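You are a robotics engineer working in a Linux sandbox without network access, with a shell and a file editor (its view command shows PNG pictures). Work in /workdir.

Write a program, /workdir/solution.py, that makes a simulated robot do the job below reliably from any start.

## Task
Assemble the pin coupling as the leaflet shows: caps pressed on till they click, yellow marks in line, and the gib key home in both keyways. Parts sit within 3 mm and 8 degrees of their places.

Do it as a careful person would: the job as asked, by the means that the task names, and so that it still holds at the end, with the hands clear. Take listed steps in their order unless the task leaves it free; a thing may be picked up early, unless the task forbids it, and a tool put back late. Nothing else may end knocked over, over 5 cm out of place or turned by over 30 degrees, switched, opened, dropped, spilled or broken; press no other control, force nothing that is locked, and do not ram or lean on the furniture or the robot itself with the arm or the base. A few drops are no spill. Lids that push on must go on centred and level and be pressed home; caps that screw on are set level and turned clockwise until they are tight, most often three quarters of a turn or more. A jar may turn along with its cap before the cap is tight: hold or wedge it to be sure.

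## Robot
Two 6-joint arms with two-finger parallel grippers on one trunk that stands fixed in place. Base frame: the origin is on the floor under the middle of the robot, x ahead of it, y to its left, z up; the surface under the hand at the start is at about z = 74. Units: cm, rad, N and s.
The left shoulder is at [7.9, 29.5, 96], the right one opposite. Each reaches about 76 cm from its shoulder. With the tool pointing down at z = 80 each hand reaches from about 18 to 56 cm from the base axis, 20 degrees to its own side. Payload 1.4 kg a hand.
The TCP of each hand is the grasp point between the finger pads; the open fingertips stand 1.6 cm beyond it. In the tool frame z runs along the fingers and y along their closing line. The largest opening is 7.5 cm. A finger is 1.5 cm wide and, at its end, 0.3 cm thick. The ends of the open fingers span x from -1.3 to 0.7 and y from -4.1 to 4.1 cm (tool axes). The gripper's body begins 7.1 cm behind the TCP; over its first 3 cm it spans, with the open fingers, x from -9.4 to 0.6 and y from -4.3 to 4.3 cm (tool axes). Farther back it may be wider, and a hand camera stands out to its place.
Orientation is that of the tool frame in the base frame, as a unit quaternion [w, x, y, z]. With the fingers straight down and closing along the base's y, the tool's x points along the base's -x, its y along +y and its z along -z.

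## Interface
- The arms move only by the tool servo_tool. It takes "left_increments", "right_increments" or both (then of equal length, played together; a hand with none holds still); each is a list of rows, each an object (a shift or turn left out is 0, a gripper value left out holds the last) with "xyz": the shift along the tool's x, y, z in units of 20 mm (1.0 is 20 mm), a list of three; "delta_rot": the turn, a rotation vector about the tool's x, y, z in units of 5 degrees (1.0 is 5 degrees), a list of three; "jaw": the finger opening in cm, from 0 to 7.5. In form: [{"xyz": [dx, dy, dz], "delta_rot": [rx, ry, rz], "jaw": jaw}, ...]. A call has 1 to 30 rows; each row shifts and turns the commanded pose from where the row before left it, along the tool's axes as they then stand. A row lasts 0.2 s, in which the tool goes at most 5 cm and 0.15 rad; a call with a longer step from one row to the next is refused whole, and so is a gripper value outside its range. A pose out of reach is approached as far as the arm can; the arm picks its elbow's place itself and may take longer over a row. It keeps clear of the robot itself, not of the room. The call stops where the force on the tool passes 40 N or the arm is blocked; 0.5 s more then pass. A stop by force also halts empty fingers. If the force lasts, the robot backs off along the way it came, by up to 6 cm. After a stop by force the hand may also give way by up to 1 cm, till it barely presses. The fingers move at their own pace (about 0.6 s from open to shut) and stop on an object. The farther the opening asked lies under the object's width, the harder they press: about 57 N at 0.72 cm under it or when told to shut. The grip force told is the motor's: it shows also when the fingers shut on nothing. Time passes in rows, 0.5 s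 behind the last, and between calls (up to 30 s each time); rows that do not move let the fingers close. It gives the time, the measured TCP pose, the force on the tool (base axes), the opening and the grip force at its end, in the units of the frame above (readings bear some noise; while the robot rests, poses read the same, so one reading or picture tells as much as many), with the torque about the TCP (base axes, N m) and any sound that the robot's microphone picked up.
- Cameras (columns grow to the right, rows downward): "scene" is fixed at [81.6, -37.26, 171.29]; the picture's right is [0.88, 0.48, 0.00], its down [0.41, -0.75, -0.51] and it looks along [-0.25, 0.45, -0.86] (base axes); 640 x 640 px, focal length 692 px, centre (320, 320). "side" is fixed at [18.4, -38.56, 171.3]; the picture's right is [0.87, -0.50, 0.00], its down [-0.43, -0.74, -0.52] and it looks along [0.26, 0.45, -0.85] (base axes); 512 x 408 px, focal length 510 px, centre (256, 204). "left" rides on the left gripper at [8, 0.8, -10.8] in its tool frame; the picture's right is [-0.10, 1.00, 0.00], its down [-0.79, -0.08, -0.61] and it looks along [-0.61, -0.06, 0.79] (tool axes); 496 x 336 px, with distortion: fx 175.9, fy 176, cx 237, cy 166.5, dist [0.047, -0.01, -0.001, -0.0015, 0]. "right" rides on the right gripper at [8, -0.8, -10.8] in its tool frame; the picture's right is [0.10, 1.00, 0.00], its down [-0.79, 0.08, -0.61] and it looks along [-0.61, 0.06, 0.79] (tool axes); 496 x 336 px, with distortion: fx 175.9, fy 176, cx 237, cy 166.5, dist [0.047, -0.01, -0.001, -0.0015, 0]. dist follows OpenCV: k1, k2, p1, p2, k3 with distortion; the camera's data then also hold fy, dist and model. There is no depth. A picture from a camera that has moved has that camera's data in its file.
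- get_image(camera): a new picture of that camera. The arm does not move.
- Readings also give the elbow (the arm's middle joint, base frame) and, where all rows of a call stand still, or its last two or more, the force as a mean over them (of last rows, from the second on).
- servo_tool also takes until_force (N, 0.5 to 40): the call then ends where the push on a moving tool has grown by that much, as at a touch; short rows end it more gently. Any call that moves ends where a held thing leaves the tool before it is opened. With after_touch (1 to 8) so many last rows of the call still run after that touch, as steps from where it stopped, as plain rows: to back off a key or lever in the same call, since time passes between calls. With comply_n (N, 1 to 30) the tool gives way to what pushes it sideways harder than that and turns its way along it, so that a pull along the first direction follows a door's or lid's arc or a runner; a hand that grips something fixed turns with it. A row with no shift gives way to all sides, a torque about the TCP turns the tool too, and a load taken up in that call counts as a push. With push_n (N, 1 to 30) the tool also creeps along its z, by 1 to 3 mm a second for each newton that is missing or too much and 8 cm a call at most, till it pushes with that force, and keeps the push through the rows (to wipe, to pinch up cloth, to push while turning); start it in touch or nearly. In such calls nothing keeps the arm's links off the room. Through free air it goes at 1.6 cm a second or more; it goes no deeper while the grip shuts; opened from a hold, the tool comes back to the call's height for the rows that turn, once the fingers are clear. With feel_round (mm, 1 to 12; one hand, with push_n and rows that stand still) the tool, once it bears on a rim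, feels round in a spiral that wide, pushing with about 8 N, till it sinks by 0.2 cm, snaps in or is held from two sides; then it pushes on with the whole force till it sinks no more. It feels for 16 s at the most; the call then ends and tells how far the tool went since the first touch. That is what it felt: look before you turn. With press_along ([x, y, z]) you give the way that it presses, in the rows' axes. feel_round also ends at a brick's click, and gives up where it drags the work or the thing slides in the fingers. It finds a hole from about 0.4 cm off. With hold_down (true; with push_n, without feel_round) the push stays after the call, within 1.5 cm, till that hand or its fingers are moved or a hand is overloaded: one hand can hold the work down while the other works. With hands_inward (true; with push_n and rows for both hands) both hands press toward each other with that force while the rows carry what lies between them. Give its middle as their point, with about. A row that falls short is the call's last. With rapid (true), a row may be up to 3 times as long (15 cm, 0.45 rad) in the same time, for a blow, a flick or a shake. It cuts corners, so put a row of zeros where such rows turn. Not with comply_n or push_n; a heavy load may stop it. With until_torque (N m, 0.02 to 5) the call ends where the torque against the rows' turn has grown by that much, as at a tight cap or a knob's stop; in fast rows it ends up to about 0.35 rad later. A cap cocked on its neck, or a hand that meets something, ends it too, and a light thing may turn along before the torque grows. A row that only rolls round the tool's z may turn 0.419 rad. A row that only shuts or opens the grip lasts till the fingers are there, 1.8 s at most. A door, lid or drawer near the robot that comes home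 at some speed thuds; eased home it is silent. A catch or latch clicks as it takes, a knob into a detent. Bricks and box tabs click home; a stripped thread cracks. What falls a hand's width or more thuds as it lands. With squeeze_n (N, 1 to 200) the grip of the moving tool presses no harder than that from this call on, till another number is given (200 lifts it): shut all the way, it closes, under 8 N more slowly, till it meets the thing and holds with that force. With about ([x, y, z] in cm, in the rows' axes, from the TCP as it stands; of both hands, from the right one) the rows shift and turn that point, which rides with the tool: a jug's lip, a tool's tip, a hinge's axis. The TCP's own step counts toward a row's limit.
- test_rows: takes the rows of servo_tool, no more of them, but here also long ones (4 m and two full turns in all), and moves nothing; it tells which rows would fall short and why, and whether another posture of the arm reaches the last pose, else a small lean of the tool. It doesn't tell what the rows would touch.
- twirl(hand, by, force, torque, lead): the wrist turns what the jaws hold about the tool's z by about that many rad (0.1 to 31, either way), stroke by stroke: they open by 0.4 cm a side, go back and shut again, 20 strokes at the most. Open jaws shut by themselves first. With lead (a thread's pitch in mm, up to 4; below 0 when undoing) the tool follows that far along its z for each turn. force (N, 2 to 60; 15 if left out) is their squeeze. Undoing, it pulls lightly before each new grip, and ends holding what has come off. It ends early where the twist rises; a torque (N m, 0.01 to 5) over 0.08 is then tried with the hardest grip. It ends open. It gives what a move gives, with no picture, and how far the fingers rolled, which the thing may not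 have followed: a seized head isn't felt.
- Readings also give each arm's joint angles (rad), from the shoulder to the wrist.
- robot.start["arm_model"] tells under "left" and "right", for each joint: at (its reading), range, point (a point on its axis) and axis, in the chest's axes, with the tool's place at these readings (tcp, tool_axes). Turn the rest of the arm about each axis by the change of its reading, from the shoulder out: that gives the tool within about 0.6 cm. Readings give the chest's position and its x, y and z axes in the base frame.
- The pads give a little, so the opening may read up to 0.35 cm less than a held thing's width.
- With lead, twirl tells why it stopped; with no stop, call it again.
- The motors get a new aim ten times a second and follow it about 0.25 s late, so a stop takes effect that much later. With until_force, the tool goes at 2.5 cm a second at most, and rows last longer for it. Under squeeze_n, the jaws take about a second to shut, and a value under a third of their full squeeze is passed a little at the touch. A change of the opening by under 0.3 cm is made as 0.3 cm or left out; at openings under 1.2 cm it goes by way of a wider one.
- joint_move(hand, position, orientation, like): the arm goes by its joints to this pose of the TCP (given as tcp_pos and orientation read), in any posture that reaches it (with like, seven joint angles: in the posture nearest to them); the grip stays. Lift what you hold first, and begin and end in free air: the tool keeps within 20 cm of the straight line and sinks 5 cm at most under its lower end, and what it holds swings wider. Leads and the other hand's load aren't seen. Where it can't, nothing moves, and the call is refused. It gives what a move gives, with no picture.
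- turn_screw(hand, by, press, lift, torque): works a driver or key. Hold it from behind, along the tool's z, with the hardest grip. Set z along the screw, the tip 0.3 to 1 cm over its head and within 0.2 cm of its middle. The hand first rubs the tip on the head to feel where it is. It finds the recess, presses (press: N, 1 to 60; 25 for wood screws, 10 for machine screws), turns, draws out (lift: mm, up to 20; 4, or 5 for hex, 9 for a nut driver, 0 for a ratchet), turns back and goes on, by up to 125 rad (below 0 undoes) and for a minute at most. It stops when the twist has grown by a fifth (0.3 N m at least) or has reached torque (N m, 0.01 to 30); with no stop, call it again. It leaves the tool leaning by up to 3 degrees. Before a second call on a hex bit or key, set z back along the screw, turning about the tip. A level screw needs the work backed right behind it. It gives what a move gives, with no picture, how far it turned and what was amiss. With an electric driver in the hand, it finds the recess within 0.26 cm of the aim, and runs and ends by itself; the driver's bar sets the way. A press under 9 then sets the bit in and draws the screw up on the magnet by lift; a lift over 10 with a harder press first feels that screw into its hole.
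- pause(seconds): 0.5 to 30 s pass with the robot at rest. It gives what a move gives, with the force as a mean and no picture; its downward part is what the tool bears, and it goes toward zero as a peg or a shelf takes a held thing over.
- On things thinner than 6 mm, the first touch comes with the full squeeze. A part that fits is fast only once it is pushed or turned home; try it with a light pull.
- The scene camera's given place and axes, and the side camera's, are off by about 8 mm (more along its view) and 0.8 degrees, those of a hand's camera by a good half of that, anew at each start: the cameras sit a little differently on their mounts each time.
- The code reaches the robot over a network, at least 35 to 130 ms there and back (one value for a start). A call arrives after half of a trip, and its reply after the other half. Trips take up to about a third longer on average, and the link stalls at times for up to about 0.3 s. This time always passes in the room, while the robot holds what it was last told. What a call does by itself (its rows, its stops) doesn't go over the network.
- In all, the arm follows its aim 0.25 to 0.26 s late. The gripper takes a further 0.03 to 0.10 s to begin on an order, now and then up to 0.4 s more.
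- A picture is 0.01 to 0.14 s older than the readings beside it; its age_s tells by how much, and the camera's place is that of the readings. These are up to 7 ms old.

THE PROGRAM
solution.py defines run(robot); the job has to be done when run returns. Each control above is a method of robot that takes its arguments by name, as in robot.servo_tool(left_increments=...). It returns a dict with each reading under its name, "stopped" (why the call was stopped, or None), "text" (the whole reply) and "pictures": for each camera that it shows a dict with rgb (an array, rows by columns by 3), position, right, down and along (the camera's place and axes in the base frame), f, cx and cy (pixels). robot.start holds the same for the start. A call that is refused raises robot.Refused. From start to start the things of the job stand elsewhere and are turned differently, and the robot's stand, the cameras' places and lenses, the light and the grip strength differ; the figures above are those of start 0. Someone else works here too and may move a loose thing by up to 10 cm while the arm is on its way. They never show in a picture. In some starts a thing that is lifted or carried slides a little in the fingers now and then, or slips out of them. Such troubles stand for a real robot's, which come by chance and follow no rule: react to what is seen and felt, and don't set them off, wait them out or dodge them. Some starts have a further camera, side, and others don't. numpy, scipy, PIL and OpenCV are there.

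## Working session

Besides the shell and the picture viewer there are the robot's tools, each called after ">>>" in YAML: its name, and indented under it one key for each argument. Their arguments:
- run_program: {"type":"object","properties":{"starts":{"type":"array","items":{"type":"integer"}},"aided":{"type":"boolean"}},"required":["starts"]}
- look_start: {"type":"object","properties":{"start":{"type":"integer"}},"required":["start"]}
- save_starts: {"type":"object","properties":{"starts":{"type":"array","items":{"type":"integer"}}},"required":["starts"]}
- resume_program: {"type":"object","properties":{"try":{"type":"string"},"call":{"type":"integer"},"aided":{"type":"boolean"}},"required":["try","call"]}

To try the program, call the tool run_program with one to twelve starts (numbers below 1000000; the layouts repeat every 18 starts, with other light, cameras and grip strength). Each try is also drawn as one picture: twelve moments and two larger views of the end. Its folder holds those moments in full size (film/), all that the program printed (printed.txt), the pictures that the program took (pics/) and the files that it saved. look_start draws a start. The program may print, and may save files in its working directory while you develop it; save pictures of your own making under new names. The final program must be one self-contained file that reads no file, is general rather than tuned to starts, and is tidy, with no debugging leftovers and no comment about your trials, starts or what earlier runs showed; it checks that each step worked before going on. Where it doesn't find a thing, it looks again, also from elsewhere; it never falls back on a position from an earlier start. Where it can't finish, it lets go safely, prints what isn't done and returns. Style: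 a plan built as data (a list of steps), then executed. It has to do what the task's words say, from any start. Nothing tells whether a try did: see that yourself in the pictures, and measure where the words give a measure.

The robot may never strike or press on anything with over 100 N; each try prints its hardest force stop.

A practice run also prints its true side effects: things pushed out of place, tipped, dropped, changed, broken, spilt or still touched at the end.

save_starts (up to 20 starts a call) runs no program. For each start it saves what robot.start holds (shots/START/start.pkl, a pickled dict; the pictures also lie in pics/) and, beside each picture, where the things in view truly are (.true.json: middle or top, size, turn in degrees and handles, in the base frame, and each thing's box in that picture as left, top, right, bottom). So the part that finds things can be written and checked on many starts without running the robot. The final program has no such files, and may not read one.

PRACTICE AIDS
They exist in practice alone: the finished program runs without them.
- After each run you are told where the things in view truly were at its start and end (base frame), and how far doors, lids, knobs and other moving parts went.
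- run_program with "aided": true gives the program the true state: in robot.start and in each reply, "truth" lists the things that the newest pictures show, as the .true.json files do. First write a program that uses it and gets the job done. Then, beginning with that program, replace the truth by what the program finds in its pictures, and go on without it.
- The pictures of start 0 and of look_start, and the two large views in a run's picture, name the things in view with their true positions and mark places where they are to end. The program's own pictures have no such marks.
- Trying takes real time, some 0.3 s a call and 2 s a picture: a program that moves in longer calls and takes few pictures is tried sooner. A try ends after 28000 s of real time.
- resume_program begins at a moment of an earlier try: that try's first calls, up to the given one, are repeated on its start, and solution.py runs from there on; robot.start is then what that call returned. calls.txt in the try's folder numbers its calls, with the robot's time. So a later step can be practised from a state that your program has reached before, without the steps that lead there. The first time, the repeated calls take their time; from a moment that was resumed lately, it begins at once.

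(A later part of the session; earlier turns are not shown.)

>>> run_program:
  starts: [36,2,39,41,43,9,47,13,50,51,16,17]
  aided: true

```text
start 36: the program ran to its end; ended at 646 s after 615 calls; force stops 0; side effects: cp centre on the floor; cp upper on the floor; picture: runs/010_start36/film.png
truly, at the start (base frame, cm): drive pin middle [50.2, 20.7, 76.2], turned 7.0 degrees; brass pin washer middle [46.9, 43.9, 76.2], turned -93.0 degrees; rubber buffer middle [64.2, 5.7, 74.8], turned -58.0 degrees; drive pin middle [37.8, 54.4, 76.2], turned -46.0 degrees; brass pin washer middle [46.6, 39.1, 76.2], turned -93.0 degrees; rubber buffer middle [49.4, -28.3, 74.8], turned 151.0 degrees; drive pin middle [39.2, 22.4, 76.2], turned -52.0 degrees; brass pin washer middle [46.4, 34.3, 76.2], turned -93.0 degrees; rubber buffer middle [59.6, -5.2, 74.8], turned 113.0 degrees; drive pin middle [43.5, 16.4, 76.2], turned -126.0 degrees; brass pin washer middle [46.1, 29.5, 76.2], turned -93.0 degrees; rubber buffer middle [48.1, -9.7, 74.8], turned 7.0 degrees; centring piece middle [64.9, 24.8, 75.1], turned 125.0 degrees; upper coupling half middle [64.4, -18.6, 75.7], turned 171.0 degrees; keywayed shaft middle [49.3, 57.2, 77.1], turned 2.0 degrees; gib key middle [56.8, 32.4, 76.5], turned -99.0 degrees
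truly, at the end (base frame, cm): drive pin middle [53.4, 11.4, 80.2], turned 9.0 degrees; brass pin washer middle [46.9, 43.9, 76.2], turned -93.0 degrees; rubber buffer middle [53.4, 11.4, 80.9], turned -22.0 degrees; drive pin middle [48.6, 6.6, 80.2], turned -104.0 degrees; brass pin washer middle [46.6, 39.1, 76.2], turned -93.0 degrees; rubber buffer middle [49.4, -28.3, 74.8], turned 151.0 degrees; drive pin middle [48.6, 11.4, 80.2], turned -67.0 degrees; brass pin washer middle [53.3, 6.6, 79.9], turned -148.0 degrees; rubber buffer middle [54.6, 8.1, 80.4], turned 138.0 degrees; drive pin middle [53.4, 6.6, 80.2], turned -139.0 degrees; brass pin washer middle [53.4, 11.4, 79.9], turned -118.0 degrees; rubber buffer middle [48.1, -9.7, 74.8], turned 7.0 degrees; keywayed shaft middle [49.3, 57.2, 77.1], turned 2.0 degrees; gib key middle [56.8, 32.4, 76.5], turned -99.0 degrees; red retaining cap middle [41.6, 8.6, 74.5], turned 61.0 degrees; red retaining cap middle [44.8, -19.3, 74.5], turned -91.0 degrees
the centring piece doesn't go in
the centring piece isn't where it was
out of reach
no way for the left hand
no way for the left hand
no way for the left hand
no way for the left hand
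no way for the left hand
no way for the left hand
no way for the left hand
no way for the left hand
no way for the left hand
no way for the left hand
no way for the left hand
no way for the left hand
out of reach
the upper half isn't where it was
failed: ['centring piece', 'washer', 'buffer', 'cap', 'upper half']

start 2: the program ran to its end; ended at 106 s after 62 calls; force stops 0; side effects: none; picture: runs/010_start2/film.png
truly, at the start (base frame, cm): drive pin middle [58.6, -6.1, 76.2], turned -134.0 degrees; brass pin washer middle [39.4, 27.2, 76.2], turned -85.0 degrees; rubber buffer middle [53.7, 5.2, 74.8], turned -130.0 degrees; drive pin middle [46.2, 4.6, 76.2], turned -156.0 degrees; brass pin washer middle [39.8, 22.4, 76.2], turned -85.0 degrees; rubber buffer middle [36.1, -4.9, 74.8], turned 32.0 degrees; drive pin middle [60.1, 23.0, 76.2], turned -34.0 degrees; brass pin washer middle [40.3, 17.6, 76.2], turned -85.0 degrees; rubber buffer middle [53.9, -44.6, 74.8], turned 145.0 degrees; drive pin middle [60.1, 5.5, 76.2], turned -39.0 degrees; brass pin washer middle [40.7, 12.9, 76.2], turned -85.0 degrees; rubber buffer middle [34.2, -48.9, 74.8], turned -142.0 degrees; centring piece middle [49.1, 10.7, 75.1], turned -34.0 degrees; upper coupling half middle [34.1, -21.8, 75.7], turned 179.0 degrees; keywayed shaft middle [39.3, 2.7, 77.1], turned 25.0 degrees; gib key middle [53.4, 12.7, 76.5], turned -92.0 degrees
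truly, at the end (base frame, cm): drive pin middle [58.6, -6.1, 76.2], turned -134.0 degrees; brass pin washer middle [39.4, 27.2, 76.2], turned -85.0 degrees; rubber buffer middle [53.7, 5.2, 74.8], turned -130.0 degrees; drive pin middle [46.2, 4.6, 76.2], turned -156.0 degrees; brass pin washer middle [39.8, 22.4, 76.2], turned -85.0 degrees; rubber buffer middle [36.1, -4.9, 74.8], turned 32.0 degrees; drive pin middle [60.1, 23.0, 76.2], turned -34.0 degrees; brass pin washer middle [40.3, 17.6, 76.2], turned -85.0 degrees; rubber buffer middle [53.9, -44.6, 74.8], turned 145.0 degrees; drive pin middle [60.1, 5.5, 76.2], turned -39.0 degrees; brass pin washer middle [40.7, 12.9, 76.2], turned -85.0 degrees; rubber buffer middle [34.2, -48.9, 74.8], turned -142.0 degrees; centring piece middle [46.0, -6.0, 79.7], turned -81.0 degrees; upper coupling half middle [34.1, -21.8, 75.7], turned 179.0 degrees; keywayed shaft middle [39.3, 2.7, 77.1], turned 25.0 degrees; gib key middle [53.4, 12.7, 76.5], turned -92.0 degrees
no way for the right hand
no way for the right hand
no way for the right hand
no way for the right hand
no way for the right hand
no way for the right hand
no way for the right hand
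no way for the right hand
no way for the right hand
no way for the right hand
no way for the right hand
no way for the right hand
failed: ['pin', 'upper half']

start 39: the program ran to its end; ended at 329 s after 292 calls; force stops 0; side effects: none; picture: runs/010_start39/film.png
truly, at the start (base frame, cm): drive pin middle [43.6, 11.6, 76.2], turned 29.0 degrees; brass pin washer middle [49.5, 27.4, 76.2], turned -93.0 degrees; rubber buffer middle [34.3, -25.3, 74.8], turned -138.0 degrees; drive pin middle [34.7, 0.8, 76.2], turned 91.0 degrees; brass pin washer middle [49.2, 22.6, 76.2], turned -93.0 degrees; rubber buffer middle [54.7, -42.9, 74.8], turned -160.0 degrees; drive pin middle [68.2, 20.7, 76.2], turned 169.0 degrees; brass pin washer middle [49.0, 17.8, 76.2], turned -93.0 degrees; rubber buffer middle [48.8, -22.7, 74.8], turned -117.0 degrees; drive pin middle [39.2, -22.0, 76.2], turned -147.0 degrees; brass pin washer middle [48.7, 13.0, 76.2], turned -93.0 degrees; rubber buffer middle [33.3, -38.9, 74.8], turned 68.0 degrees; centring piece middle [66.5, 2.2, 75.1], turned 161.0 degrees; upper coupling half middle [60.6, -28.7, 75.7], turned -48.0 degrees; keywayed shaft middle [69.3, 15.5, 77.1], turned 87.0 degrees; gib key middle [56.1, 8.4, 76.5], turned -94.0 degrees
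truly, at the end (base frame, cm): drive pin middle [43.6, 11.6, 76.2], turned 29.0 degrees; brass pin washer middle [49.5, 27.4, 76.2], turned -93.0 degrees; rubber buffer middle [53.3, -8.6, 80.9], turned -124.0 degrees; drive pin middle [34.7, 0.8, 76.2], turned 91.0 degrees; brass pin washer middle [49.2, 22.6, 76.2], turned -93.0 degrees; rubber buffer middle [54.7, -42.9, 74.8], turned -160.0 degrees; drive pin middle [68.2, 20.7, 76.2], turned 169.0 degrees; brass pin washer middle [49.0, 17.8, 76.2], turned -93.0 degrees; rubber buffer middle [66.2, -11.6, 74.8], turned -16.0 degrees; drive pin middle [53.4, -8.6, 80.2], turned -134.0 degrees; brass pin washer middle [53.3, -8.6, 79.9], turned -123.0 degrees; rubber buffer middle [33.3, -38.9, 74.8], turned 68.0 degrees; upper coupling half middle [50.9, -11.0, 80.9], turned -90.0 degrees; keywayed shaft middle [68.8, 15.9, 77.1], turned 80.0 degrees; gib key middle [56.7, 10.0, 76.5], turned -92.0 degrees; red retaining cap middle [38.7, -35.7, 74.5], turned -178.0 degrees
the fingers missed the centring piece
no room to put the centring piece in
no way for the right hand
no way for the right hand
no way for the right hand
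no way for the right hand
the washer isn't where it was
the buffer left the fingers
the shaft left the fingers
no way for the right hand
no way for the right hand
no way for the right hand
no way for the right hand
failed: ['centring piece', 'pin', 'shaft', 'gib key']

start 41: the program ran to its end; ended at 489 s after 501 calls; force stops 0; side effects: none; picture: runs/010_start41/film.png
truly, at the start (base frame, cm): drive pin middle [64.3, 13.4, 76.2], turned -71.0 degrees; brass pin washer middle [38.0, 28.2, 76.2], turned -90.0 degrees; rubber buffer middle [21.7, -3.4, 74.8], turned 32.0 degrees; drive pin middle [34.2, 6.3, 76.2], turned -21.0 degrees; brass pin washer middle [38.0, 23.4, 76.2], turned -90.0 degrees; rubber buffer middle [21.7, -41.5, 74.8], turned -23.0 degrees; drive pin middle [21.7, 20.9, 76.2], turned 27.0 degrees; brass pin washer middle [38.0, 18.6, 76.2], turned -90.0 degrees; rubber buffer middle [43.6, -32.0, 74.8], turned -60.0 degrees; drive pin middle [54.8, 30.4, 76.2], turned -124.0 degrees; brass pin washer middle [38.0, 13.8, 76.2], turned -90.0 degrees; rubber buffer middle [29.3, -11.1, 74.8], turned 101.0 degrees; centring piece middle [28.8, 5.8, 75.1], turned -173.0 degrees; upper coupling half middle [32.7, -21.5, 75.7], turned 29.0 degrees; keywayed shaft middle [49.5, -0.4, 77.1], turned -7.0 degrees; gib key middle [45.8, 14.0, 76.5], turned -88.0 degrees
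truly, at the end (base frame, cm): drive pin middle [43.4, -3.6, 80.2], turned -85.0 degrees; brass pin washer middle [38.0, 28.2, 76.2], turned -90.0 degrees; rubber buffer middle [21.7, -3.4, 74.8], turned 32.0 degrees; brass pin washer middle [43.5, -3.6, 79.9], turned -60.0 degrees; rubber buffer middle [21.7, -41.5, 74.8], turned -23.0 degrees; drive pin middle [21.7, 20.9, 76.2], turned 27.0 degrees; rubber buffer middle [43.6, -32.0, 74.8], turned -60.0 degrees; drive pin middle [54.8, 30.4, 76.2], turned -124.0 degrees; brass pin washer middle [38.0, 13.8, 76.2], turned -90.0 degrees; rubber buffer middle [43.3, -8.4, 80.9], turned 114.0 degrees; centring piece middle [41.0, -6.0, 79.7], turned 157.0 degrees; upper coupling half middle [40.9, -6.0, 81.9], turned -90.0 degrees; keywayed shaft middle [49.5, -0.4, 77.1], turned -7.0 degrees; gib key middle [40.9, -7.4, 83.0], turned -88.0 degrees; red retaining cap middle [37.5, -32.9, 74.5], turned 157.0 degrees; red retaining cap middle [43.4, -8.4, 82.3], turned 130.0 degrees
no way for the right hand
no way for the right hand
no way for the right hand
no way for the right hand
no way for the right hand
no way for the right hand
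no way for the left hand
no way for the left hand
no way for the left hand
no way for the left hand
no way for the left hand
no way for the left hand
failed: ['pin', 'buffer', 'shaft']

start 43: the program ran to its end; ended at 150 s after 128 calls; force stops 0; side effects: none; picture: runs/010_start43/film.png
truly, at the start (base frame, cm): drive pin middle [33.1, 25.9, 76.2], turned -53.0 degrees; brass pin washer middle [48.6, 25.8, 76.2], turned -86.0 degrees; rubber buffer middle [49.6, -0.3, 74.8], turned 48.0 degrees; drive pin middle [51.7, 4.9, 76.2], turned -104.0 degrees; brass pin washer middle [48.9, 21.0, 76.2], turned -86.0 degrees; rubber buffer middle [41.1, -13.6, 74.8], turned 69.0 degrees; drive pin middle [42.3, 23.5, 76.2], turned 142.0 degrees; brass pin washer middle [49.3, 16.3, 76.2], turned -86.0 degrees; rubber buffer middle [31.8, -36.4, 74.8], turned -88.0 degrees; drive pin middle [55.8, 27.8, 76.2], turned -74.0 degrees; brass pin washer middle [49.6, 11.5, 76.2], turned -86.0 degrees; rubber buffer middle [37.6, -19.3, 74.8], turned -122.0 degrees; centring piece middle [66.5, 24.7, 75.1], turned 24.0 degrees; upper coupling half middle [54.9, -49.5, 75.7], turned -100.0 degrees; keywayed shaft middle [61.6, -12.5, 77.1], turned -31.0 degrees; gib key middle [68.6, -2.5, 76.5], turned -78.0 degrees
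truly, at the end (base frame, cm): drive pin middle [33.1, 25.9, 76.2], turned -53.0 degrees; brass pin washer middle [48.6, 25.8, 76.2], turned -86.0 degrees; rubber buffer middle [49.6, -0.3, 74.8], turned 48.0 degrees; drive pin middle [51.7, 4.9, 76.2], turned -104.0 degrees; brass pin washer middle [48.9, 21.0, 76.2], turned -86.0 degrees; rubber buffer middle [41.1, -13.6, 74.8], turned 69.0 degrees; drive pin middle [42.3, 23.5, 76.2], turned 142.0 degrees; brass pin washer middle [49.3, 16.3, 76.2], turned -86.0 degrees; rubber buffer middle [31.8, -36.4, 74.8], turned -88.0 degrees; drive pin middle [55.8, 27.8, 76.2], turned -74.0 degrees; brass pin washer middle [49.6, 11.5, 76.2], turned -86.0 degrees; rubber buffer middle [37.6, -19.3, 74.8], turned -122.0 degrees; centring piece middle [51.0, -11.0, 79.7], turned -19.0 degrees; upper coupling half middle [54.9, -49.5, 75.7], turned -100.0 degrees; keywayed shaft middle [61.6, -12.5, 77.1], turned -31.0 degrees; gib key middle [68.6, -2.5, 76.5], turned -78.0 degrees
the centring piece left the fingers
no way for the right hand
no way for the right hand
no way for the right hand
no way for the right hand
no way for the right hand
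no way for the right hand
no way for the right hand
no way for the right hand
no way for the right hand
no way for the right hand
no way for the right hand
no way for the right hand
failed: ['pin', 'upper half']

start 9: the program ran to its end; ended at 848 s after 873 calls; force stops 0; side effects: none; picture: runs/010_start9/film.png
truly, at the start (base frame, cm): drive pin middle [69.0, 32.5, 76.2], turned -111.0 degrees; brass pin washer middle [45.1, 30.2, 76.2], turned -74.0 degrees; rubber buffer middle [35.8, -11.8, 74.8], turned -34.0 degrees; drive pin middle [43.9, 41.5, 76.2], turned 27.0 degrees; brass pin washer middle [46.4, 25.5, 76.2], turned -74.0 degrees; rubber buffer middle [47.0, -25.1, 74.8], turned 58.0 degrees; drive pin middle [63.9, 22.3, 76.2], turned 136.0 degrees; brass pin washer middle [47.8, 20.9, 76.2], turned -74.0 degrees; rubber buffer middle [52.3, -6.0, 74.8], turned 40.0 degrees; drive pin middle [34.8, 0.7, 76.2], turned -147.0 degrees; brass pin washer middle [49.1, 16.3, 76.2], turned -74.0 degrees; rubber buffer middle [40.8, -20.5, 74.8], turned 95.0 degrees; centring piece middle [65.5, 39.3, 75.1], turned -101.0 degrees; upper coupling half middle [50.9, -15.7, 75.7], turned -3.0 degrees; keywayed shaft middle [42.3, 10.5, 77.1], turned 29.0 degrees; gib key middle [58.7, 28.8, 76.5], turned -86.0 degrees
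truly, at the end (base frame, cm): drive pin middle [48.6, 6.4, 80.2], turned -155.0 degrees; brass pin washer middle [47.6, 3.7, 79.4], turned -59.0 degrees; rubber buffer middle [53.4, 1.6, 80.9], turned -5.0 degrees; drive pin middle [48.6, 1.6, 80.2], turned -31.0 degrees; brass pin washer middle [48.6, 6.4, 79.9], turned -108.0 degrees; rubber buffer middle [48.5, 1.6, 80.5], turned 86.0 degrees; drive pin middle [53.4, 6.4, 80.2], turned 121.0 degrees; rubber buffer middle [53.3, 6.4, 80.9], turned 108.0 degrees; rubber buffer middle [48.5, 6.4, 80.9], turned 100.0 degrees; upper coupling half middle [51.0, 4.0, 81.9], turned -90.0 degrees; keywayed shaft middle [51.0, 4.0, 83.9], turned 152.0 degrees; gib key middle [38.0, 23.0, 76.4], turned -85.0 degrees; red retaining cap middle [53.4, 1.6, 82.4], turned -4.0 degrees; red retaining cap middle [53.4, 6.4, 82.3], turned 179.0 degrees; red retaining cap middle [42.6, -12.2, 74.5], turned 35.0 degrees; red retaining cap middle [38.9, -27.5, 74.5], turned 109.0 degrees
no way for the left hand
no way for the left hand
no way for the left hand
no way for the left hand
no way for the left hand
no way for the left hand
the gib key isn't where it was
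no way for the right hand
no way for the right hand
no way for the right hand
failed: ['cap', 'gib key']

start 47: the program ran to its end; ended at 286 s after 231 calls; force stops 0; side effects: none; picture: runs/010_start47/film.png
truly, at the start (base frame, cm): drive pin middle [37.8, 1.4, 76.2], turned -40.0 degrees; brass pin washer middle [46.4, 23.8, 76.2], turned -86.0 degrees; rubber buffer middle [59.7, -25.7, 74.8], turned 114.0 degrees; drive pin middle [53.9, 27.9, 76.2], turned 90.0 degrees; brass pin washer middle [46.8, 19.0, 76.2], turned -86.0 degrees; rubber buffer middle [40.1, -15.1, 74.8], turned 40.0 degrees; drive pin middle [28.6, -4.1, 76.2], turned -163.0 degrees; brass pin washer middle [47.1, 14.3, 76.2], turned -86.0 degrees; rubber buffer middle [47.4, -31.6, 74.8], turned 13.0 degrees; drive pin middle [46.7, 3.0, 76.2], turned 123.0 degrees; brass pin washer middle [47.5, 9.5, 76.2], turned -86.0 degrees; rubber buffer middle [42.2, -53.0, 74.8], turned -144.0 degrees; centring piece middle [59.6, 29.5, 75.1], turned 176.0 degrees; upper coupling half middle [58.6, -15.5, 75.7], turned -88.0 degrees; keywayed shaft middle [57.1, -3.6, 77.1], turned 81.0 degrees; gib key middle [59.2, 6.6, 76.5], turned -79.0 degrees
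truly, at the end (base frame, cm): drive pin middle [37.8, 1.4, 76.2], turned -40.0 degrees; brass pin washer middle [46.4, 23.8, 76.2], turned -86.0 degrees; rubber buffer middle [59.7, -25.7, 74.8], turned 114.0 degrees; drive pin middle [53.9, 27.9, 76.2], turned 90.0 degrees; brass pin washer middle [46.8, 19.0, 76.2], turned -86.0 degrees; rubber buffer middle [40.1, -15.1, 74.8], turned 40.0 degrees; drive pin middle [28.6, -4.1, 76.2], turned -163.0 degrees; brass pin washer middle [47.1, 14.3, 76.2], turned -86.0 degrees; rubber buffer middle [47.4, -31.6, 74.8], turned 13.0 degrees; drive pin middle [46.7, 3.0, 76.2], turned 123.0 degrees; brass pin washer middle [47.5, 9.5, 76.2], turned -86.0 degrees; rubber buffer middle [42.2, -53.0, 74.8], turned -144.0 degrees; upper coupling half middle [46.0, -6.0, 81.9], turned -90.0 degrees; keywayed shaft middle [57.1, -3.7, 77.1], turned 84.0 degrees; gib key middle [59.2, 6.6, 76.5], turned -79.0 degrees; red retaining cap middle [34.8, -11.9, 74.5], turned 127.0 degrees
no way for the right hand
no way for the right hand
no way for the right hand
no way for the right hand
no way for the right hand
no way for the right hand
the shaft isn't where it was
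out of reach
the shaft isn't where it was
the shaft isn't where it was
failed: ['pin', 'shaft', 'gib key']

start 13: the program ran to its end; ended at 773 s after 811 calls; force stops 0; side effects: cp buffer0 on the floor; picture: runs/010_start13/film.png
truly, at the start (base frame, cm): drive pin middle [45.9, 10.4, 76.2], turned -161.0 degrees; brass pin washer middle [49.2, 32.0, 76.2], turned -92.0 degrees; rubber buffer middle [41.7, -36.7, 74.8], turned 37.0 degrees; drive pin middle [32.7, 15.0, 76.2], turned -41.0 degrees; brass pin washer middle [49.1, 27.2, 76.2], turned -92.0 degrees; rubber buffer middle [33.3, -7.8, 74.8], turned 117.0 degrees; drive pin middle [42.2, -3.2, 76.2], turned 123.0 degrees; brass pin washer middle [48.9, 22.4, 76.2], turned -92.0 degrees; rubber buffer middle [30.3, -0.3, 74.8], turned 28.0 degrees; drive pin middle [30.7, 5.9, 76.2], turned 19.0 degrees; brass pin washer middle [48.8, 17.6, 76.2], turned -92.0 degrees; rubber buffer middle [40.3, -45.0, 74.8], turned 125.0 degrees; centring piece middle [64.5, 16.2, 75.1], turned -100.0 degrees; upper coupling half middle [59.3, -37.4, 75.7], turned 96.0 degrees; keywayed shaft middle [49.9, 45.3, 77.1], turned -16.0 degrees; gib key middle [60.3, 23.5, 76.5], turned -98.0 degrees
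truly, at the end (base frame, cm): brass pin washer middle [48.6, 1.4, 79.9], turned -119.0 degrees; rubber buffer middle [26.8, -0.3, 0.8], turned 113.0 degrees; brass pin washer middle [48.6, -3.4, 79.9], turned -76.0 degrees; rubber buffer middle [53.4, -3.4, 80.9], turned 75.0 degrees; drive pin middle [53.4, -3.4, 80.2], turned 111.0 degrees; rubber buffer middle [53.4, 1.4, 80.9], turned 10.0 degrees; rubber buffer middle [48.5, -3.4, 80.9], turned -173.0 degrees; centring piece middle [51.0, -1.0, 79.7], turned -120.0 degrees; upper coupling half middle [50.9, -1.0, 81.9], turned -91.0 degrees; keywayed shaft middle [53.4, 8.3, 75.0], turned 161.0 degrees; gib key middle [60.3, 23.5, 76.5], turned -98.0 degrees; red retaining cap middle [53.4, 1.4, 82.4], turned -33.0 degrees; red retaining cap middle [48.6, -3.4, 82.3], turned -148.0 degrees; red retaining cap middle [48.6, 1.4, 82.3], turned -73.0 degrees; red retaining cap middle [69.4, -7.0, 74.8], turned 41.0 degrees; pin block middle [38.0, 26.0, 75.0], turned -90.0 degrees
no way for the right hand
the buffer isn't where it was
out of reach
failed: ['buffer', 'shaft', 'gib key']

start 50: the program ran to its end; ended at 1011 s after 989 calls; force stops 0; side effects: none; picture: runs/010_start50/film.png
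truly, at the start (base frame, cm): drive pin middle [31.3, 25.2, 76.2], turned 124.0 degrees; brass pin washer middle [48.6, 33.0, 76.2], turned -90.0 degrees; rubber buffer middle [51.2, -50.7, 74.8], turned 126.0 degrees; drive pin middle [40.1, 7.8, 76.2], turned 49.0 degrees; brass pin washer middle [48.6, 28.2, 76.2], turned -90.0 degrees; rubber buffer middle [67.4, -17.9, 74.8], turned 104.0 degrees; drive pin middle [33.9, 3.9, 76.2], turned -81.0 degrees; brass pin washer middle [48.6, 23.4, 76.2], turned -90.0 degrees; rubber buffer middle [40.4, -14.3, 74.8], turned 105.0 degrees; drive pin middle [38.5, -9.8, 76.2], turned 87.0 degrees; brass pin washer middle [48.6, 18.6, 76.2], turned -90.0 degrees; rubber buffer middle [35.1, -18.2, 74.8], turned -144.0 degrees; centring piece middle [67.3, 2.6, 75.1], turned 57.0 degrees; upper coupling half middle [54.6, -37.3, 75.7], turned 112.0 degrees; keywayed shaft middle [67.3, 20.7, 77.1], turned -177.0 degrees; gib key middle [56.5, 4.4, 76.5], turned -104.0 degrees
truly, at the end (base frame, cm): rubber buffer middle [53.4, -8.4, 80.9], turned 169.0 degrees; rubber buffer middle [48.6, -3.6, 80.9], turned 114.0 degrees; rubber buffer middle [53.4, -3.6, 80.9], turned 111.0 degrees; rubber buffer middle [48.5, -8.4, 80.9], turned -149.0 degrees; centring piece middle [67.8, 4.1, 75.4], turned 56.0 degrees; upper coupling half middle [50.9, -6.0, 80.9], turned -90.0 degrees; keywayed shaft middle [39.5, -8.9, 77.1], turned 169.0 degrees; gib key middle [56.5, 4.4, 76.5], turned -104.0 degrees; red retaining cap middle [48.6, -3.6, 82.3], turned -160.0 degrees; red retaining cap middle [53.4, -8.4, 82.3], turned 105.0 degrees; red retaining cap middle [48.6, -8.4, 82.3], turned 60.0 degrees; red retaining cap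 middle [53.4, -3.6, 82.4], turned 169.0 degrees; pin block middle [38.0, 21.0, 75.0], turned -90.0 degrees; washer rail middle [48.6, 25.7, 75.2], turned -90.0 degrees; shaft block middle [58.1, 11.0, 75.0], turned -104.0 degrees
the centring piece left the fingers
the centring piece isn't where it was
the pin isn't where it was
the pin isn't where it was
the pin isn't where it was
the buffer isn't where it was
the buffer isn't where it was
no way for the right hand
no way for the right hand
no way for the right hand
no way for the right hand
failed: ['centring piece', 'shaft', 'gib key']

start 51: the program ran to its end; ended at 875 s after 781 calls; force stops 0; side effects: cp upper on the floor; picture: runs/010_start51/film.png
truly, at the start (base frame, cm): drive pin middle [32.8, 11.5, 76.2], turned 66.0 degrees; brass pin washer middle [46.2, 37.3, 76.2], turned -88.0 degrees; rubber buffer middle [53.0, -12.9, 74.8], turned 126.0 degrees; drive pin middle [71.0, 38.1, 76.2], turned 46.0 degrees; brass pin washer middle [46.4, 32.5, 76.2], turned -88.0 degrees; rubber buffer middle [36.0, 2.5, 74.8], turned 16.0 degrees; drive pin middle [35.9, 38.9, 76.2], turned -129.0 degrees; brass pin washer middle [46.5, 27.7, 76.2], turned -88.0 degrees; rubber buffer middle [54.7, -18.9, 74.8], turned -88.0 degrees; drive pin middle [55.0, 8.7, 76.2], turned 101.0 degrees; brass pin washer middle [46.7, 22.9, 76.2], turned -88.0 degrees; rubber buffer middle [36.4, -28.0, 74.8], turned 88.0 degrees; centring piece middle [31.8, 31.9, 75.1], turned -88.0 degrees; upper coupling half middle [53.4, -28.4, 75.7], turned 9.0 degrees; keywayed shaft middle [53.1, 37.0, 77.1], turned -99.0 degrees; gib key middle [68.1, 18.6, 76.5], turned -55.0 degrees
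truly, at the end (base frame, cm): brass pin washer middle [46.2, 37.3, 76.2], turned -88.0 degrees; rubber buffer middle [53.4, 1.4, 80.5], turned 136.0 degrees; drive pin middle [48.6, 1.4, 80.2], turned -2.0 degrees; brass pin washer middle [46.4, 32.5, 76.2], turned -88.0 degrees; rubber buffer middle [46.9, 0.4, 80.0], turned -1.0 degrees; drive pin middle [35.9, 39.0, 76.2], turned -128.0 degrees; brass pin washer middle [46.5, 27.7, 76.2], turned -88.0 degrees; rubber buffer middle [53.4, -3.4, 80.5], turned -108.0 degrees; brass pin washer middle [46.7, 22.9, 76.2], turned -88.0 degrees; rubber buffer middle [36.4, -28.0, 74.8], turned 88.0 degrees; centring piece middle [51.0, -1.0, 79.7], turned -121.0 degrees; keywayed shaft middle [53.1, 37.0, 77.1], turned -99.0 degrees; gib key middle [68.1, 18.6, 76.5], turned -55.0 degrees; red retaining cap middle [35.8, -31.8, 74.5], turned -171.0 degrees; red retaining cap middle [53.4, 1.4, 82.3], turned -153.0 degrees; red retaining cap middle [53.4, -3.4, 82.3], turned -18.0 degrees
the centring piece isn't where it was
the fingers missed the pin
the pin isn't where it was
the pin isn't where it was
no way for the right hand
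out of reach
the upper half doesn't go in
the upper half isn't where it was
failed: ['pin', 'washer', 'upper half']

start 16: the program ran to its end; ended at 1138 s after 1180 calls; force stops 0; side effects: none; picture: runs/010_start16/film.png
truly, at the start (base frame, cm): drive pin middle [60.3, 24.1, 76.2], turned 174.0 degrees; brass pin washer middle [41.9, 36.3, 76.2], turned -89.0 degrees; rubber buffer middle [38.0, -8.7, 74.8], turned -106.0 degrees; drive pin middle [55.5, 8.9, 76.2], turned -114.0 degrees; brass pin washer middle [42.0, 31.5, 76.2], turned -89.0 degrees; rubber buffer middle [50.8, -23.9, 74.8], turned -56.0 degrees; drive pin middle [27.3, 8.1, 76.2], turned -100.0 degrees; brass pin washer middle [42.1, 26.7, 76.2], turned -89.0 degrees; rubber buffer middle [33.8, 6.1, 74.8], turned 73.0 degrees; drive pin middle [43.6, -5.8, 76.2], turned -156.0 degrees; brass pin washer middle [42.1, 21.9, 76.2], turned -89.0 degrees; rubber buffer middle [35.1, -45.7, 74.8], turned 160.0 degrees; centring piece middle [60.6, 13.4, 75.1], turned -29.0 degrees; upper coupling half middle [57.2, -7.1, 75.7], turned -134.0 degrees; keywayed shaft middle [57.1, 44.9, 77.1], turned 53.0 degrees; gib key middle [50.3, 23.9, 76.5], turned -97.0 degrees
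truly, at the end (base frame, cm): drive pin middle [43.6, 1.6, 80.2], turned 159.0 degrees; brass pin washer middle [41.9, 36.3, 76.2], turned -89.0 degrees; rubber buffer middle [26.5, 4.7, 75.1], turned 127.0 degrees; drive pin middle [48.4, 6.4, 80.2], turned -98.0 degrees; rubber buffer middle [43.5, 6.4, 80.5], turned 35.0 degrees; drive pin middle [43.6, 6.4, 80.2], turned -69.0 degrees; rubber buffer middle [48.3, 6.4, 80.9], turned 133.0 degrees; drive pin middle [48.4, 1.6, 80.2], turned -141.0 degrees; brass pin washer middle [48.4, 6.3, 79.9], turned -60.0 degrees; rubber buffer middle [43.5, 1.5, 80.5], turned -126.0 degrees; centring piece middle [46.0, 4.0, 79.7], turned 0.0 degrees; upper coupling half middle [45.9, 3.9, 81.9], turned -90.0 degrees; keywayed shaft middle [46.0, 4.0, 83.9], turned 147.0 degrees; gib key middle [50.8, 24.3, 76.5], turned -8.0 degrees; red retaining cap middle [48.4, 6.4, 82.3], turned 75.0 degrees; red retaining cap middle [43.6, 6.4, 82.3], turned -60.0 degrees
the centring piece isn't where it was
the centring piece isn't where it was
the washer doesn't go in
out of reach
out of reach
out of reach
no way for the left hand
no way for the left hand
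no way for the left hand
no way for the left hand
no way for the left hand
no way for the left hand
failed: ['washer', 'gib key']

start 17: the program ran to its end; ended at 966 s after 940 calls; force stops 0; side effects: none; picture: runs/010_start17/film.png
truly, at the start (base frame, cm): drive pin middle [64.0, 1.6, 76.2], turned -148.0 degrees; brass pin washer middle [48.6, 29.4, 76.2], turned -100.0 degrees; rubber buffer middle [48.8, -49.7, 74.8], turned 136.0 degrees; drive pin middle [35.4, -8.9, 76.2], turned 154.0 degrees; brass pin washer middle [47.7, 24.7, 76.2], turned -100.0 degrees; rubber buffer middle [37.4, -23.2, 74.8], turned -49.0 degrees; drive pin middle [53.0, 8.9, 76.2], turned 107.0 degrees; brass pin washer middle [46.9, 20.0, 76.2], turned -100.0 degrees; rubber buffer middle [60.1, -21.9, 74.8], turned -11.0 degrees; drive pin middle [32.5, 23.0, 76.2], turned 113.0 degrees; brass pin washer middle [46.0, 15.3, 76.2], turned -100.0 degrees; rubber buffer middle [39.7, -9.4, 74.8], turned 154.0 degrees; centring piece middle [30.4, 18.2, 75.1], turned -2.0 degrees; upper coupling half middle [47.9, -22.0, 75.7], turned -45.0 degrees; keywayed shaft middle [39.0, -2.0, 77.1], turned 105.0 degrees; gib key middle [59.4, 10.3, 76.5], turned -120.0 degrees
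truly, at the end (base frame, cm): brass pin washer middle [54.1, 28.0, 76.2], turned -106.0 degrees; brass pin washer middle [52.6, 23.5, 76.2], turned 35.0 degrees; rubber buffer middle [48.5, -8.4, 80.5], turned -33.0 degrees; rubber buffer middle [53.3, -3.6, 80.9], turned 10.0 degrees; drive pin middle [38.5, 0.4, 74.7], turned -74.0 degrees; rubber buffer middle [53.3, -8.4, 80.9], turned 111.0 degrees; upper coupling half middle [50.9, -6.0, 81.9], turned -89.0 degrees; keywayed shaft middle [39.0, -2.0, 77.1], turned 105.0 degrees; gib key middle [59.4, 10.3, 76.5], turned -120.0 degrees; red retaining cap middle [53.3, -3.6, 82.4], turned -54.0 degrees; red retaining cap middle [48.5, -8.4, 82.3], turned 122.0 degrees; red retaining cap middle [53.4, -8.4, 82.3], turned -77.0 degrees; red retaining cap middle [48.8, -3.4, 81.4], turned -37.0 degrees; pin block middle [38.0, 21.0, 75.0], turned -90.0 degrees; washer rail middle [51.7, 21.2, 75.2], turned -108.0 degrees; shaft block middle [62.9, 16.2, 75.0], turned -120.0 degrees
the fingers missed the washer
the washer isn't where it was
the shaft isn't where it was
the shaft isn't where it was
the shaft isn't where it was
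failed: ['washer', 'shaft', 'gib key']
```

```bash
cd /workdir; (for s in 36 2 39 41 43 9; do python3 rp.py runs/010_start$s; done > v/rp1.txt 2>&1 &) ; cat runs/010_start2/log.txt | cut -c1-330 | head -30; grep -h "STOP" runs/010_start*/log.txt | sed 's/^\[[^]]*\] *//; s/F \[[^]]*\]//; s/[0-9.-]\+/N/g' | sort | uniq -c | sort -rn | cut -c1-420 | head -30
```

```text
[24 32s] SEARCHED [('lower ', [45, -7], 1.7), ('upper ', [33, -22], 1.2), ('leafle', [66, -22], 1.7), ('key ra', [21, 39], 1.0), ('key ra', [53, 19], 1.7), ('pin ra', [33, 21], 1.8), ('washer', [40, 19], 1.9), ('gib ke', [53, 12], 1.3), ('washer', [40, 12], 1.5), ('washer', [40, 17], 1.5), ('washer', [40, 22], 1.5), ('washer', [
[24 32s] STEP centring piece
[24 32s] PICK centring piece [48.68  9.88 73.98] left tilt 25 head 0 open 4.6 cost 0.2
[26 58s]   confirm [48.69  9.86 73.98] rate 0.8 sur 0.5 sig [0.24 0.13 0.2 ]
[28 59s]   confirm [48.69  9.86 73.98] rate 0.77 sur 0.3 sig [0.22 0.11 0.19]
[33 64s]    STOP None F [-3.   1.8 -0.8] [] {'left_mean force': [-2.32, 0.73, 0.71], 'right_mean force': [-0.03, 0.05, -0.02]}
[36 66s]  picked w 3.04 F 52.7 grip err mm/deg [-0.49 -0.02  1.11  0.    1.05  0.08]
[36 66s] PUT centring piece [45.13 -6.86 78.54] 0.6
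[38 73s]   watch from [  7.04 -24.41  14.34] tilt 26 head -47
[40 73s]   obs off [-1.21  1.94 27.51] lean 0.7  sig [0.33 0.15 0.17] low:0.78/0 cen:0.61/0 | low:0.79/5 cen:0.39/1
[43 75s]   obs off [-0.88  1.48 16.07] lean 0.7  sig [0.27 0.13 0.16] low:0.78/1 cen:0.54/0 | low:0.79/1 cen:0.41/0
[46 76s]   obs off [-0.95  1.42 10.7 ] lean 0.5  sig [0.25 0.12 0.15] low:0.78/0 cen:0.57/0 | low:0.79/1 cen:0.49/1
[49 78s]   obs off [-0.95  1.58 10.55] lean 0.4  sig [0.23 0.11 0.14] low:0.77/0 cen:0.60/0 | low:0.78/1 cen:0.48/0
[52 79s]   obs off [ 0.01  0.01 10.09] lean 0.1  sig [0.23 0.11 0.14] low:0.79/0 cen:0.58/0 | low:0.78/1 cen:0.50/0
[53 82s]    STOP stopped in row 7 (left hand): force F [-3.8  1.7  1. ] [] {'stopped in row 7 (left hand)': "the force on the tool changed by as much as was asked; the commanded pose now lies on the row's line, as far along as the tool got"}
[55 82s]   obs off [0.01 0.63 1.15] lean 0.4  sig [0.32 0.11 0.15] low:0.77/0 cen:0.59/0 | low:0.78/3 cen:0.48/0
[56 84s]    STOP None F [ 0.6 -1.2  0.6] [] {'left_mean force': [0.28, -0.71, 0.64], 'right_mean force': [0.37, -0.04, 0.34]}
[60 86s]   obs off [0.21 0.18 0.44] lean 0.1  sig [0.18 0.13 0.15] low:0.75/0 cen:0.67/2 | low:0.79/3 cen:0.66/0
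[60 86s]  put -> [1.71 4.33]
[60 86s] STEP pin 1
[60 86s] PICK pin [45.6   3.71 73.99] right tilt 15 head 45 open 2.4 cost 0.2
[61 88s]    STOP None F [-4.9 -0.1 -1.5] [] {'right hand out of reach, approached as far as the arm can': 'row 2 (row 2: the arm would meet the other arm; short by 1.0 cm and 0.052 rad)'}
[61 88s]    TROUBLE no way for the right hand
[61 88s] PICK pin [45.6   3.71 73.99] right tilt 15 head 45 open 2.4 cost 0.2
[61 88s]    TROUBLE no way for the right hand
[61 88s] PICK pin [45.6   3.71 73.99] right tilt 15 head 45 open 2.4 cost 0.2
[61 88s]    TROUBLE no way for the right hand
[61 88s] PICK pin [45.6   3.71 73.99] right tilt 15 head 45 open 2.4 cost 0.2
[61 88s]    TROUBLE no way for the right hand
[61 88s] PICK pin [45.6   3.71 73.99] right tilt 15 head 45 open 2.4 cost 0.2
    351 STOP None  [] {'stops so far': N}
    257 STOP None  [] {'left_mean force': [N, N, N], 'right_mean force': [N, N, N]}
     70 STOP None  [] {'right hand out of reach, approached as far as the arm can': 'row N (row N: the arm would meet the other arm; short by N cm and N rad)'}
     67 STOP stopped in row N (left hand): force  [] {'stopped in row N (left hand)': "the force on the tool changed by as much as was asked; the commanded pose now lies on the row's line, as far along as the tool got"}
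     38 STOP stopped in row N (right hand): force  [] {'stopped in row N (right hand)': "the force on the tool changed by as much as was asked; the commanded pose now lies on the row's line, as far along as the tool got"}
     30 STOP None  [] {'left_mean force': [N, N, N], 'right_mean force': [N, N, N], 'stops so far': N}
     18 STOP None  [] {'left_mean force': [N, N, N], 'right_mean force': [N, N, N], 'the left tool went since the first touch': [N, N, N]}
     16 STOP None  [] {'left hand out of reach, approached as far as the arm can': 'row N (row N: the arm would meet the other arm; short by N cm and N rad)'}
     14 STOP None  [] {'heard': 'snap'}
     12 STOP None  [] {'right hand out of reach, approached as far as the arm can': 'row N (row N: the arm would meet the other arm; short by N cm and N rad)', 'stops so far': N}
     11 STOP None  [] {'left_mean force': [N, N, N], 'right_mean force': [N, N, N], 'the right tool went since the first touch': [N, N, N]}
      9 STOP stopped in row N (right hand): it sank and bears again, or is held from two sides; the commanded pose is now the measured one  [] {'left_mean force': [N, N, N], 'right_mean force': [N, N, N], 'the right tool went since the first touch': [N, N, N], 'stopped in row N (right hand)': 'it sank and bears again, or is held from two sides; the commanded pose is now the measured one'}
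      7 STOP stopped in row N (right hand): force  [] {'stops so far': N, 'stopped in row N (right hand)': "the force on the tool changed by as much as was asked; the commanded pose now lies on the row's line, as far along as the tool got"}
      5 STOP stopped in row N (left hand): it sank and bears again, or is held from two sides; the commanded pose is now the measured one  [] {'left_mean force': [N, N, N], 'right_mean force': [N, N, N], 'the left tool went since the first touch': [N, N, N], 'stopped in row N (left hand)': 'it sank and bears again, or is held from two sides; the commanded pose is now the measured one'}
      4 STOP stopped in row N (right hand): it sank and bears again, or is held from two sides; the commanded pose is now the measured one  [] {'left_mean force': [N, N, N], 'right_mean force': [N, N, N], 'the right tool went since the first touch': [N, N, N], 'stops so far': N, 'stopped in row N (right hand)': 'it sank and bears again, or is held from two sides; the commanded pose is now the measured one'}
      3 STOP stopped in row N (left hand): the held thing left the tool; the commanded pose is now the measured one  [] {'stopped in row N (left hand)': 'the held thing left the tool; the commanded pose is now the measured one'}
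      3 STOP stopped in row N (left hand): force  [] {'stops so far': N, 'stopped in row N (left hand)': "the force on the tool changed by as much as was asked; the commanded pose now lies on the row's line, as far along as the tool got"}
      3 STOP None  [] {'left hand out of reach, approached as far as the arm can': 'row N (row N: the arm would meet the other arm; short by N cm and N rad)', 'stops so far': N}
      3 STOP None  [] {'heard': 'snap', 'stops so far': N}
      2 STOP stopped in row N (left hand): the arm was blocked (arm near the other arm); the commanded pose is now the measured one  [] {'left hand out of reach, approached as far as the arm can': 'row N (row N: the arm would meet the other arm; short by N cm and N rad)', 'stops so far': N, 'stopped in row N (left hand)': 'the arm was blocked (arm near the other arm); the commanded pose is now the measured one'}
      2 STOP None  [] {'left_mean force': [N, N, N], 'right_mean force': [N, N, N], 'heard': 'thud'}
      2 STOP None  [] {'left hand out of reach, approached as far as the arm can': 'row N (row N: the arm would meet the other arm; short by N cm and N rad)', 'the left forearm leant on something, up to N N': ''}
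      2 STOP None  [] {'heard': 'thud, thud'}
      2 STOP None  [] {'heard': 'thud'}
      1 STOP stopped in row N (right hand): the held thing left the tool; the commanded pose is now the measured one  [] {'stopped in row N (right hand)': 'the held thing left the tool; the commanded pose is now the measured one'}
      1 STOP stopped in row N (right hand): force  [] {'heard': 'snap', 'stopped in row N (right hand)': "the force on the tool changed by as much as was asked; the commanded pose now lies on the row's line, as far along as the tool got"}
      1 STOP None  [] {'the left forearm leant on something, up to N N': ''}
      1 STOP None  [] {'left_mean force': [N, N, N], 'right_mean force': [N, N, N], 'the right tool went since the first touch': [N, N, N], 'stops so far': N}
      1 STOP None  [] {'left_mean force': [N, N, N], 'right_mean force': [N, N, N], 'heard': 'thud, thud'}
```

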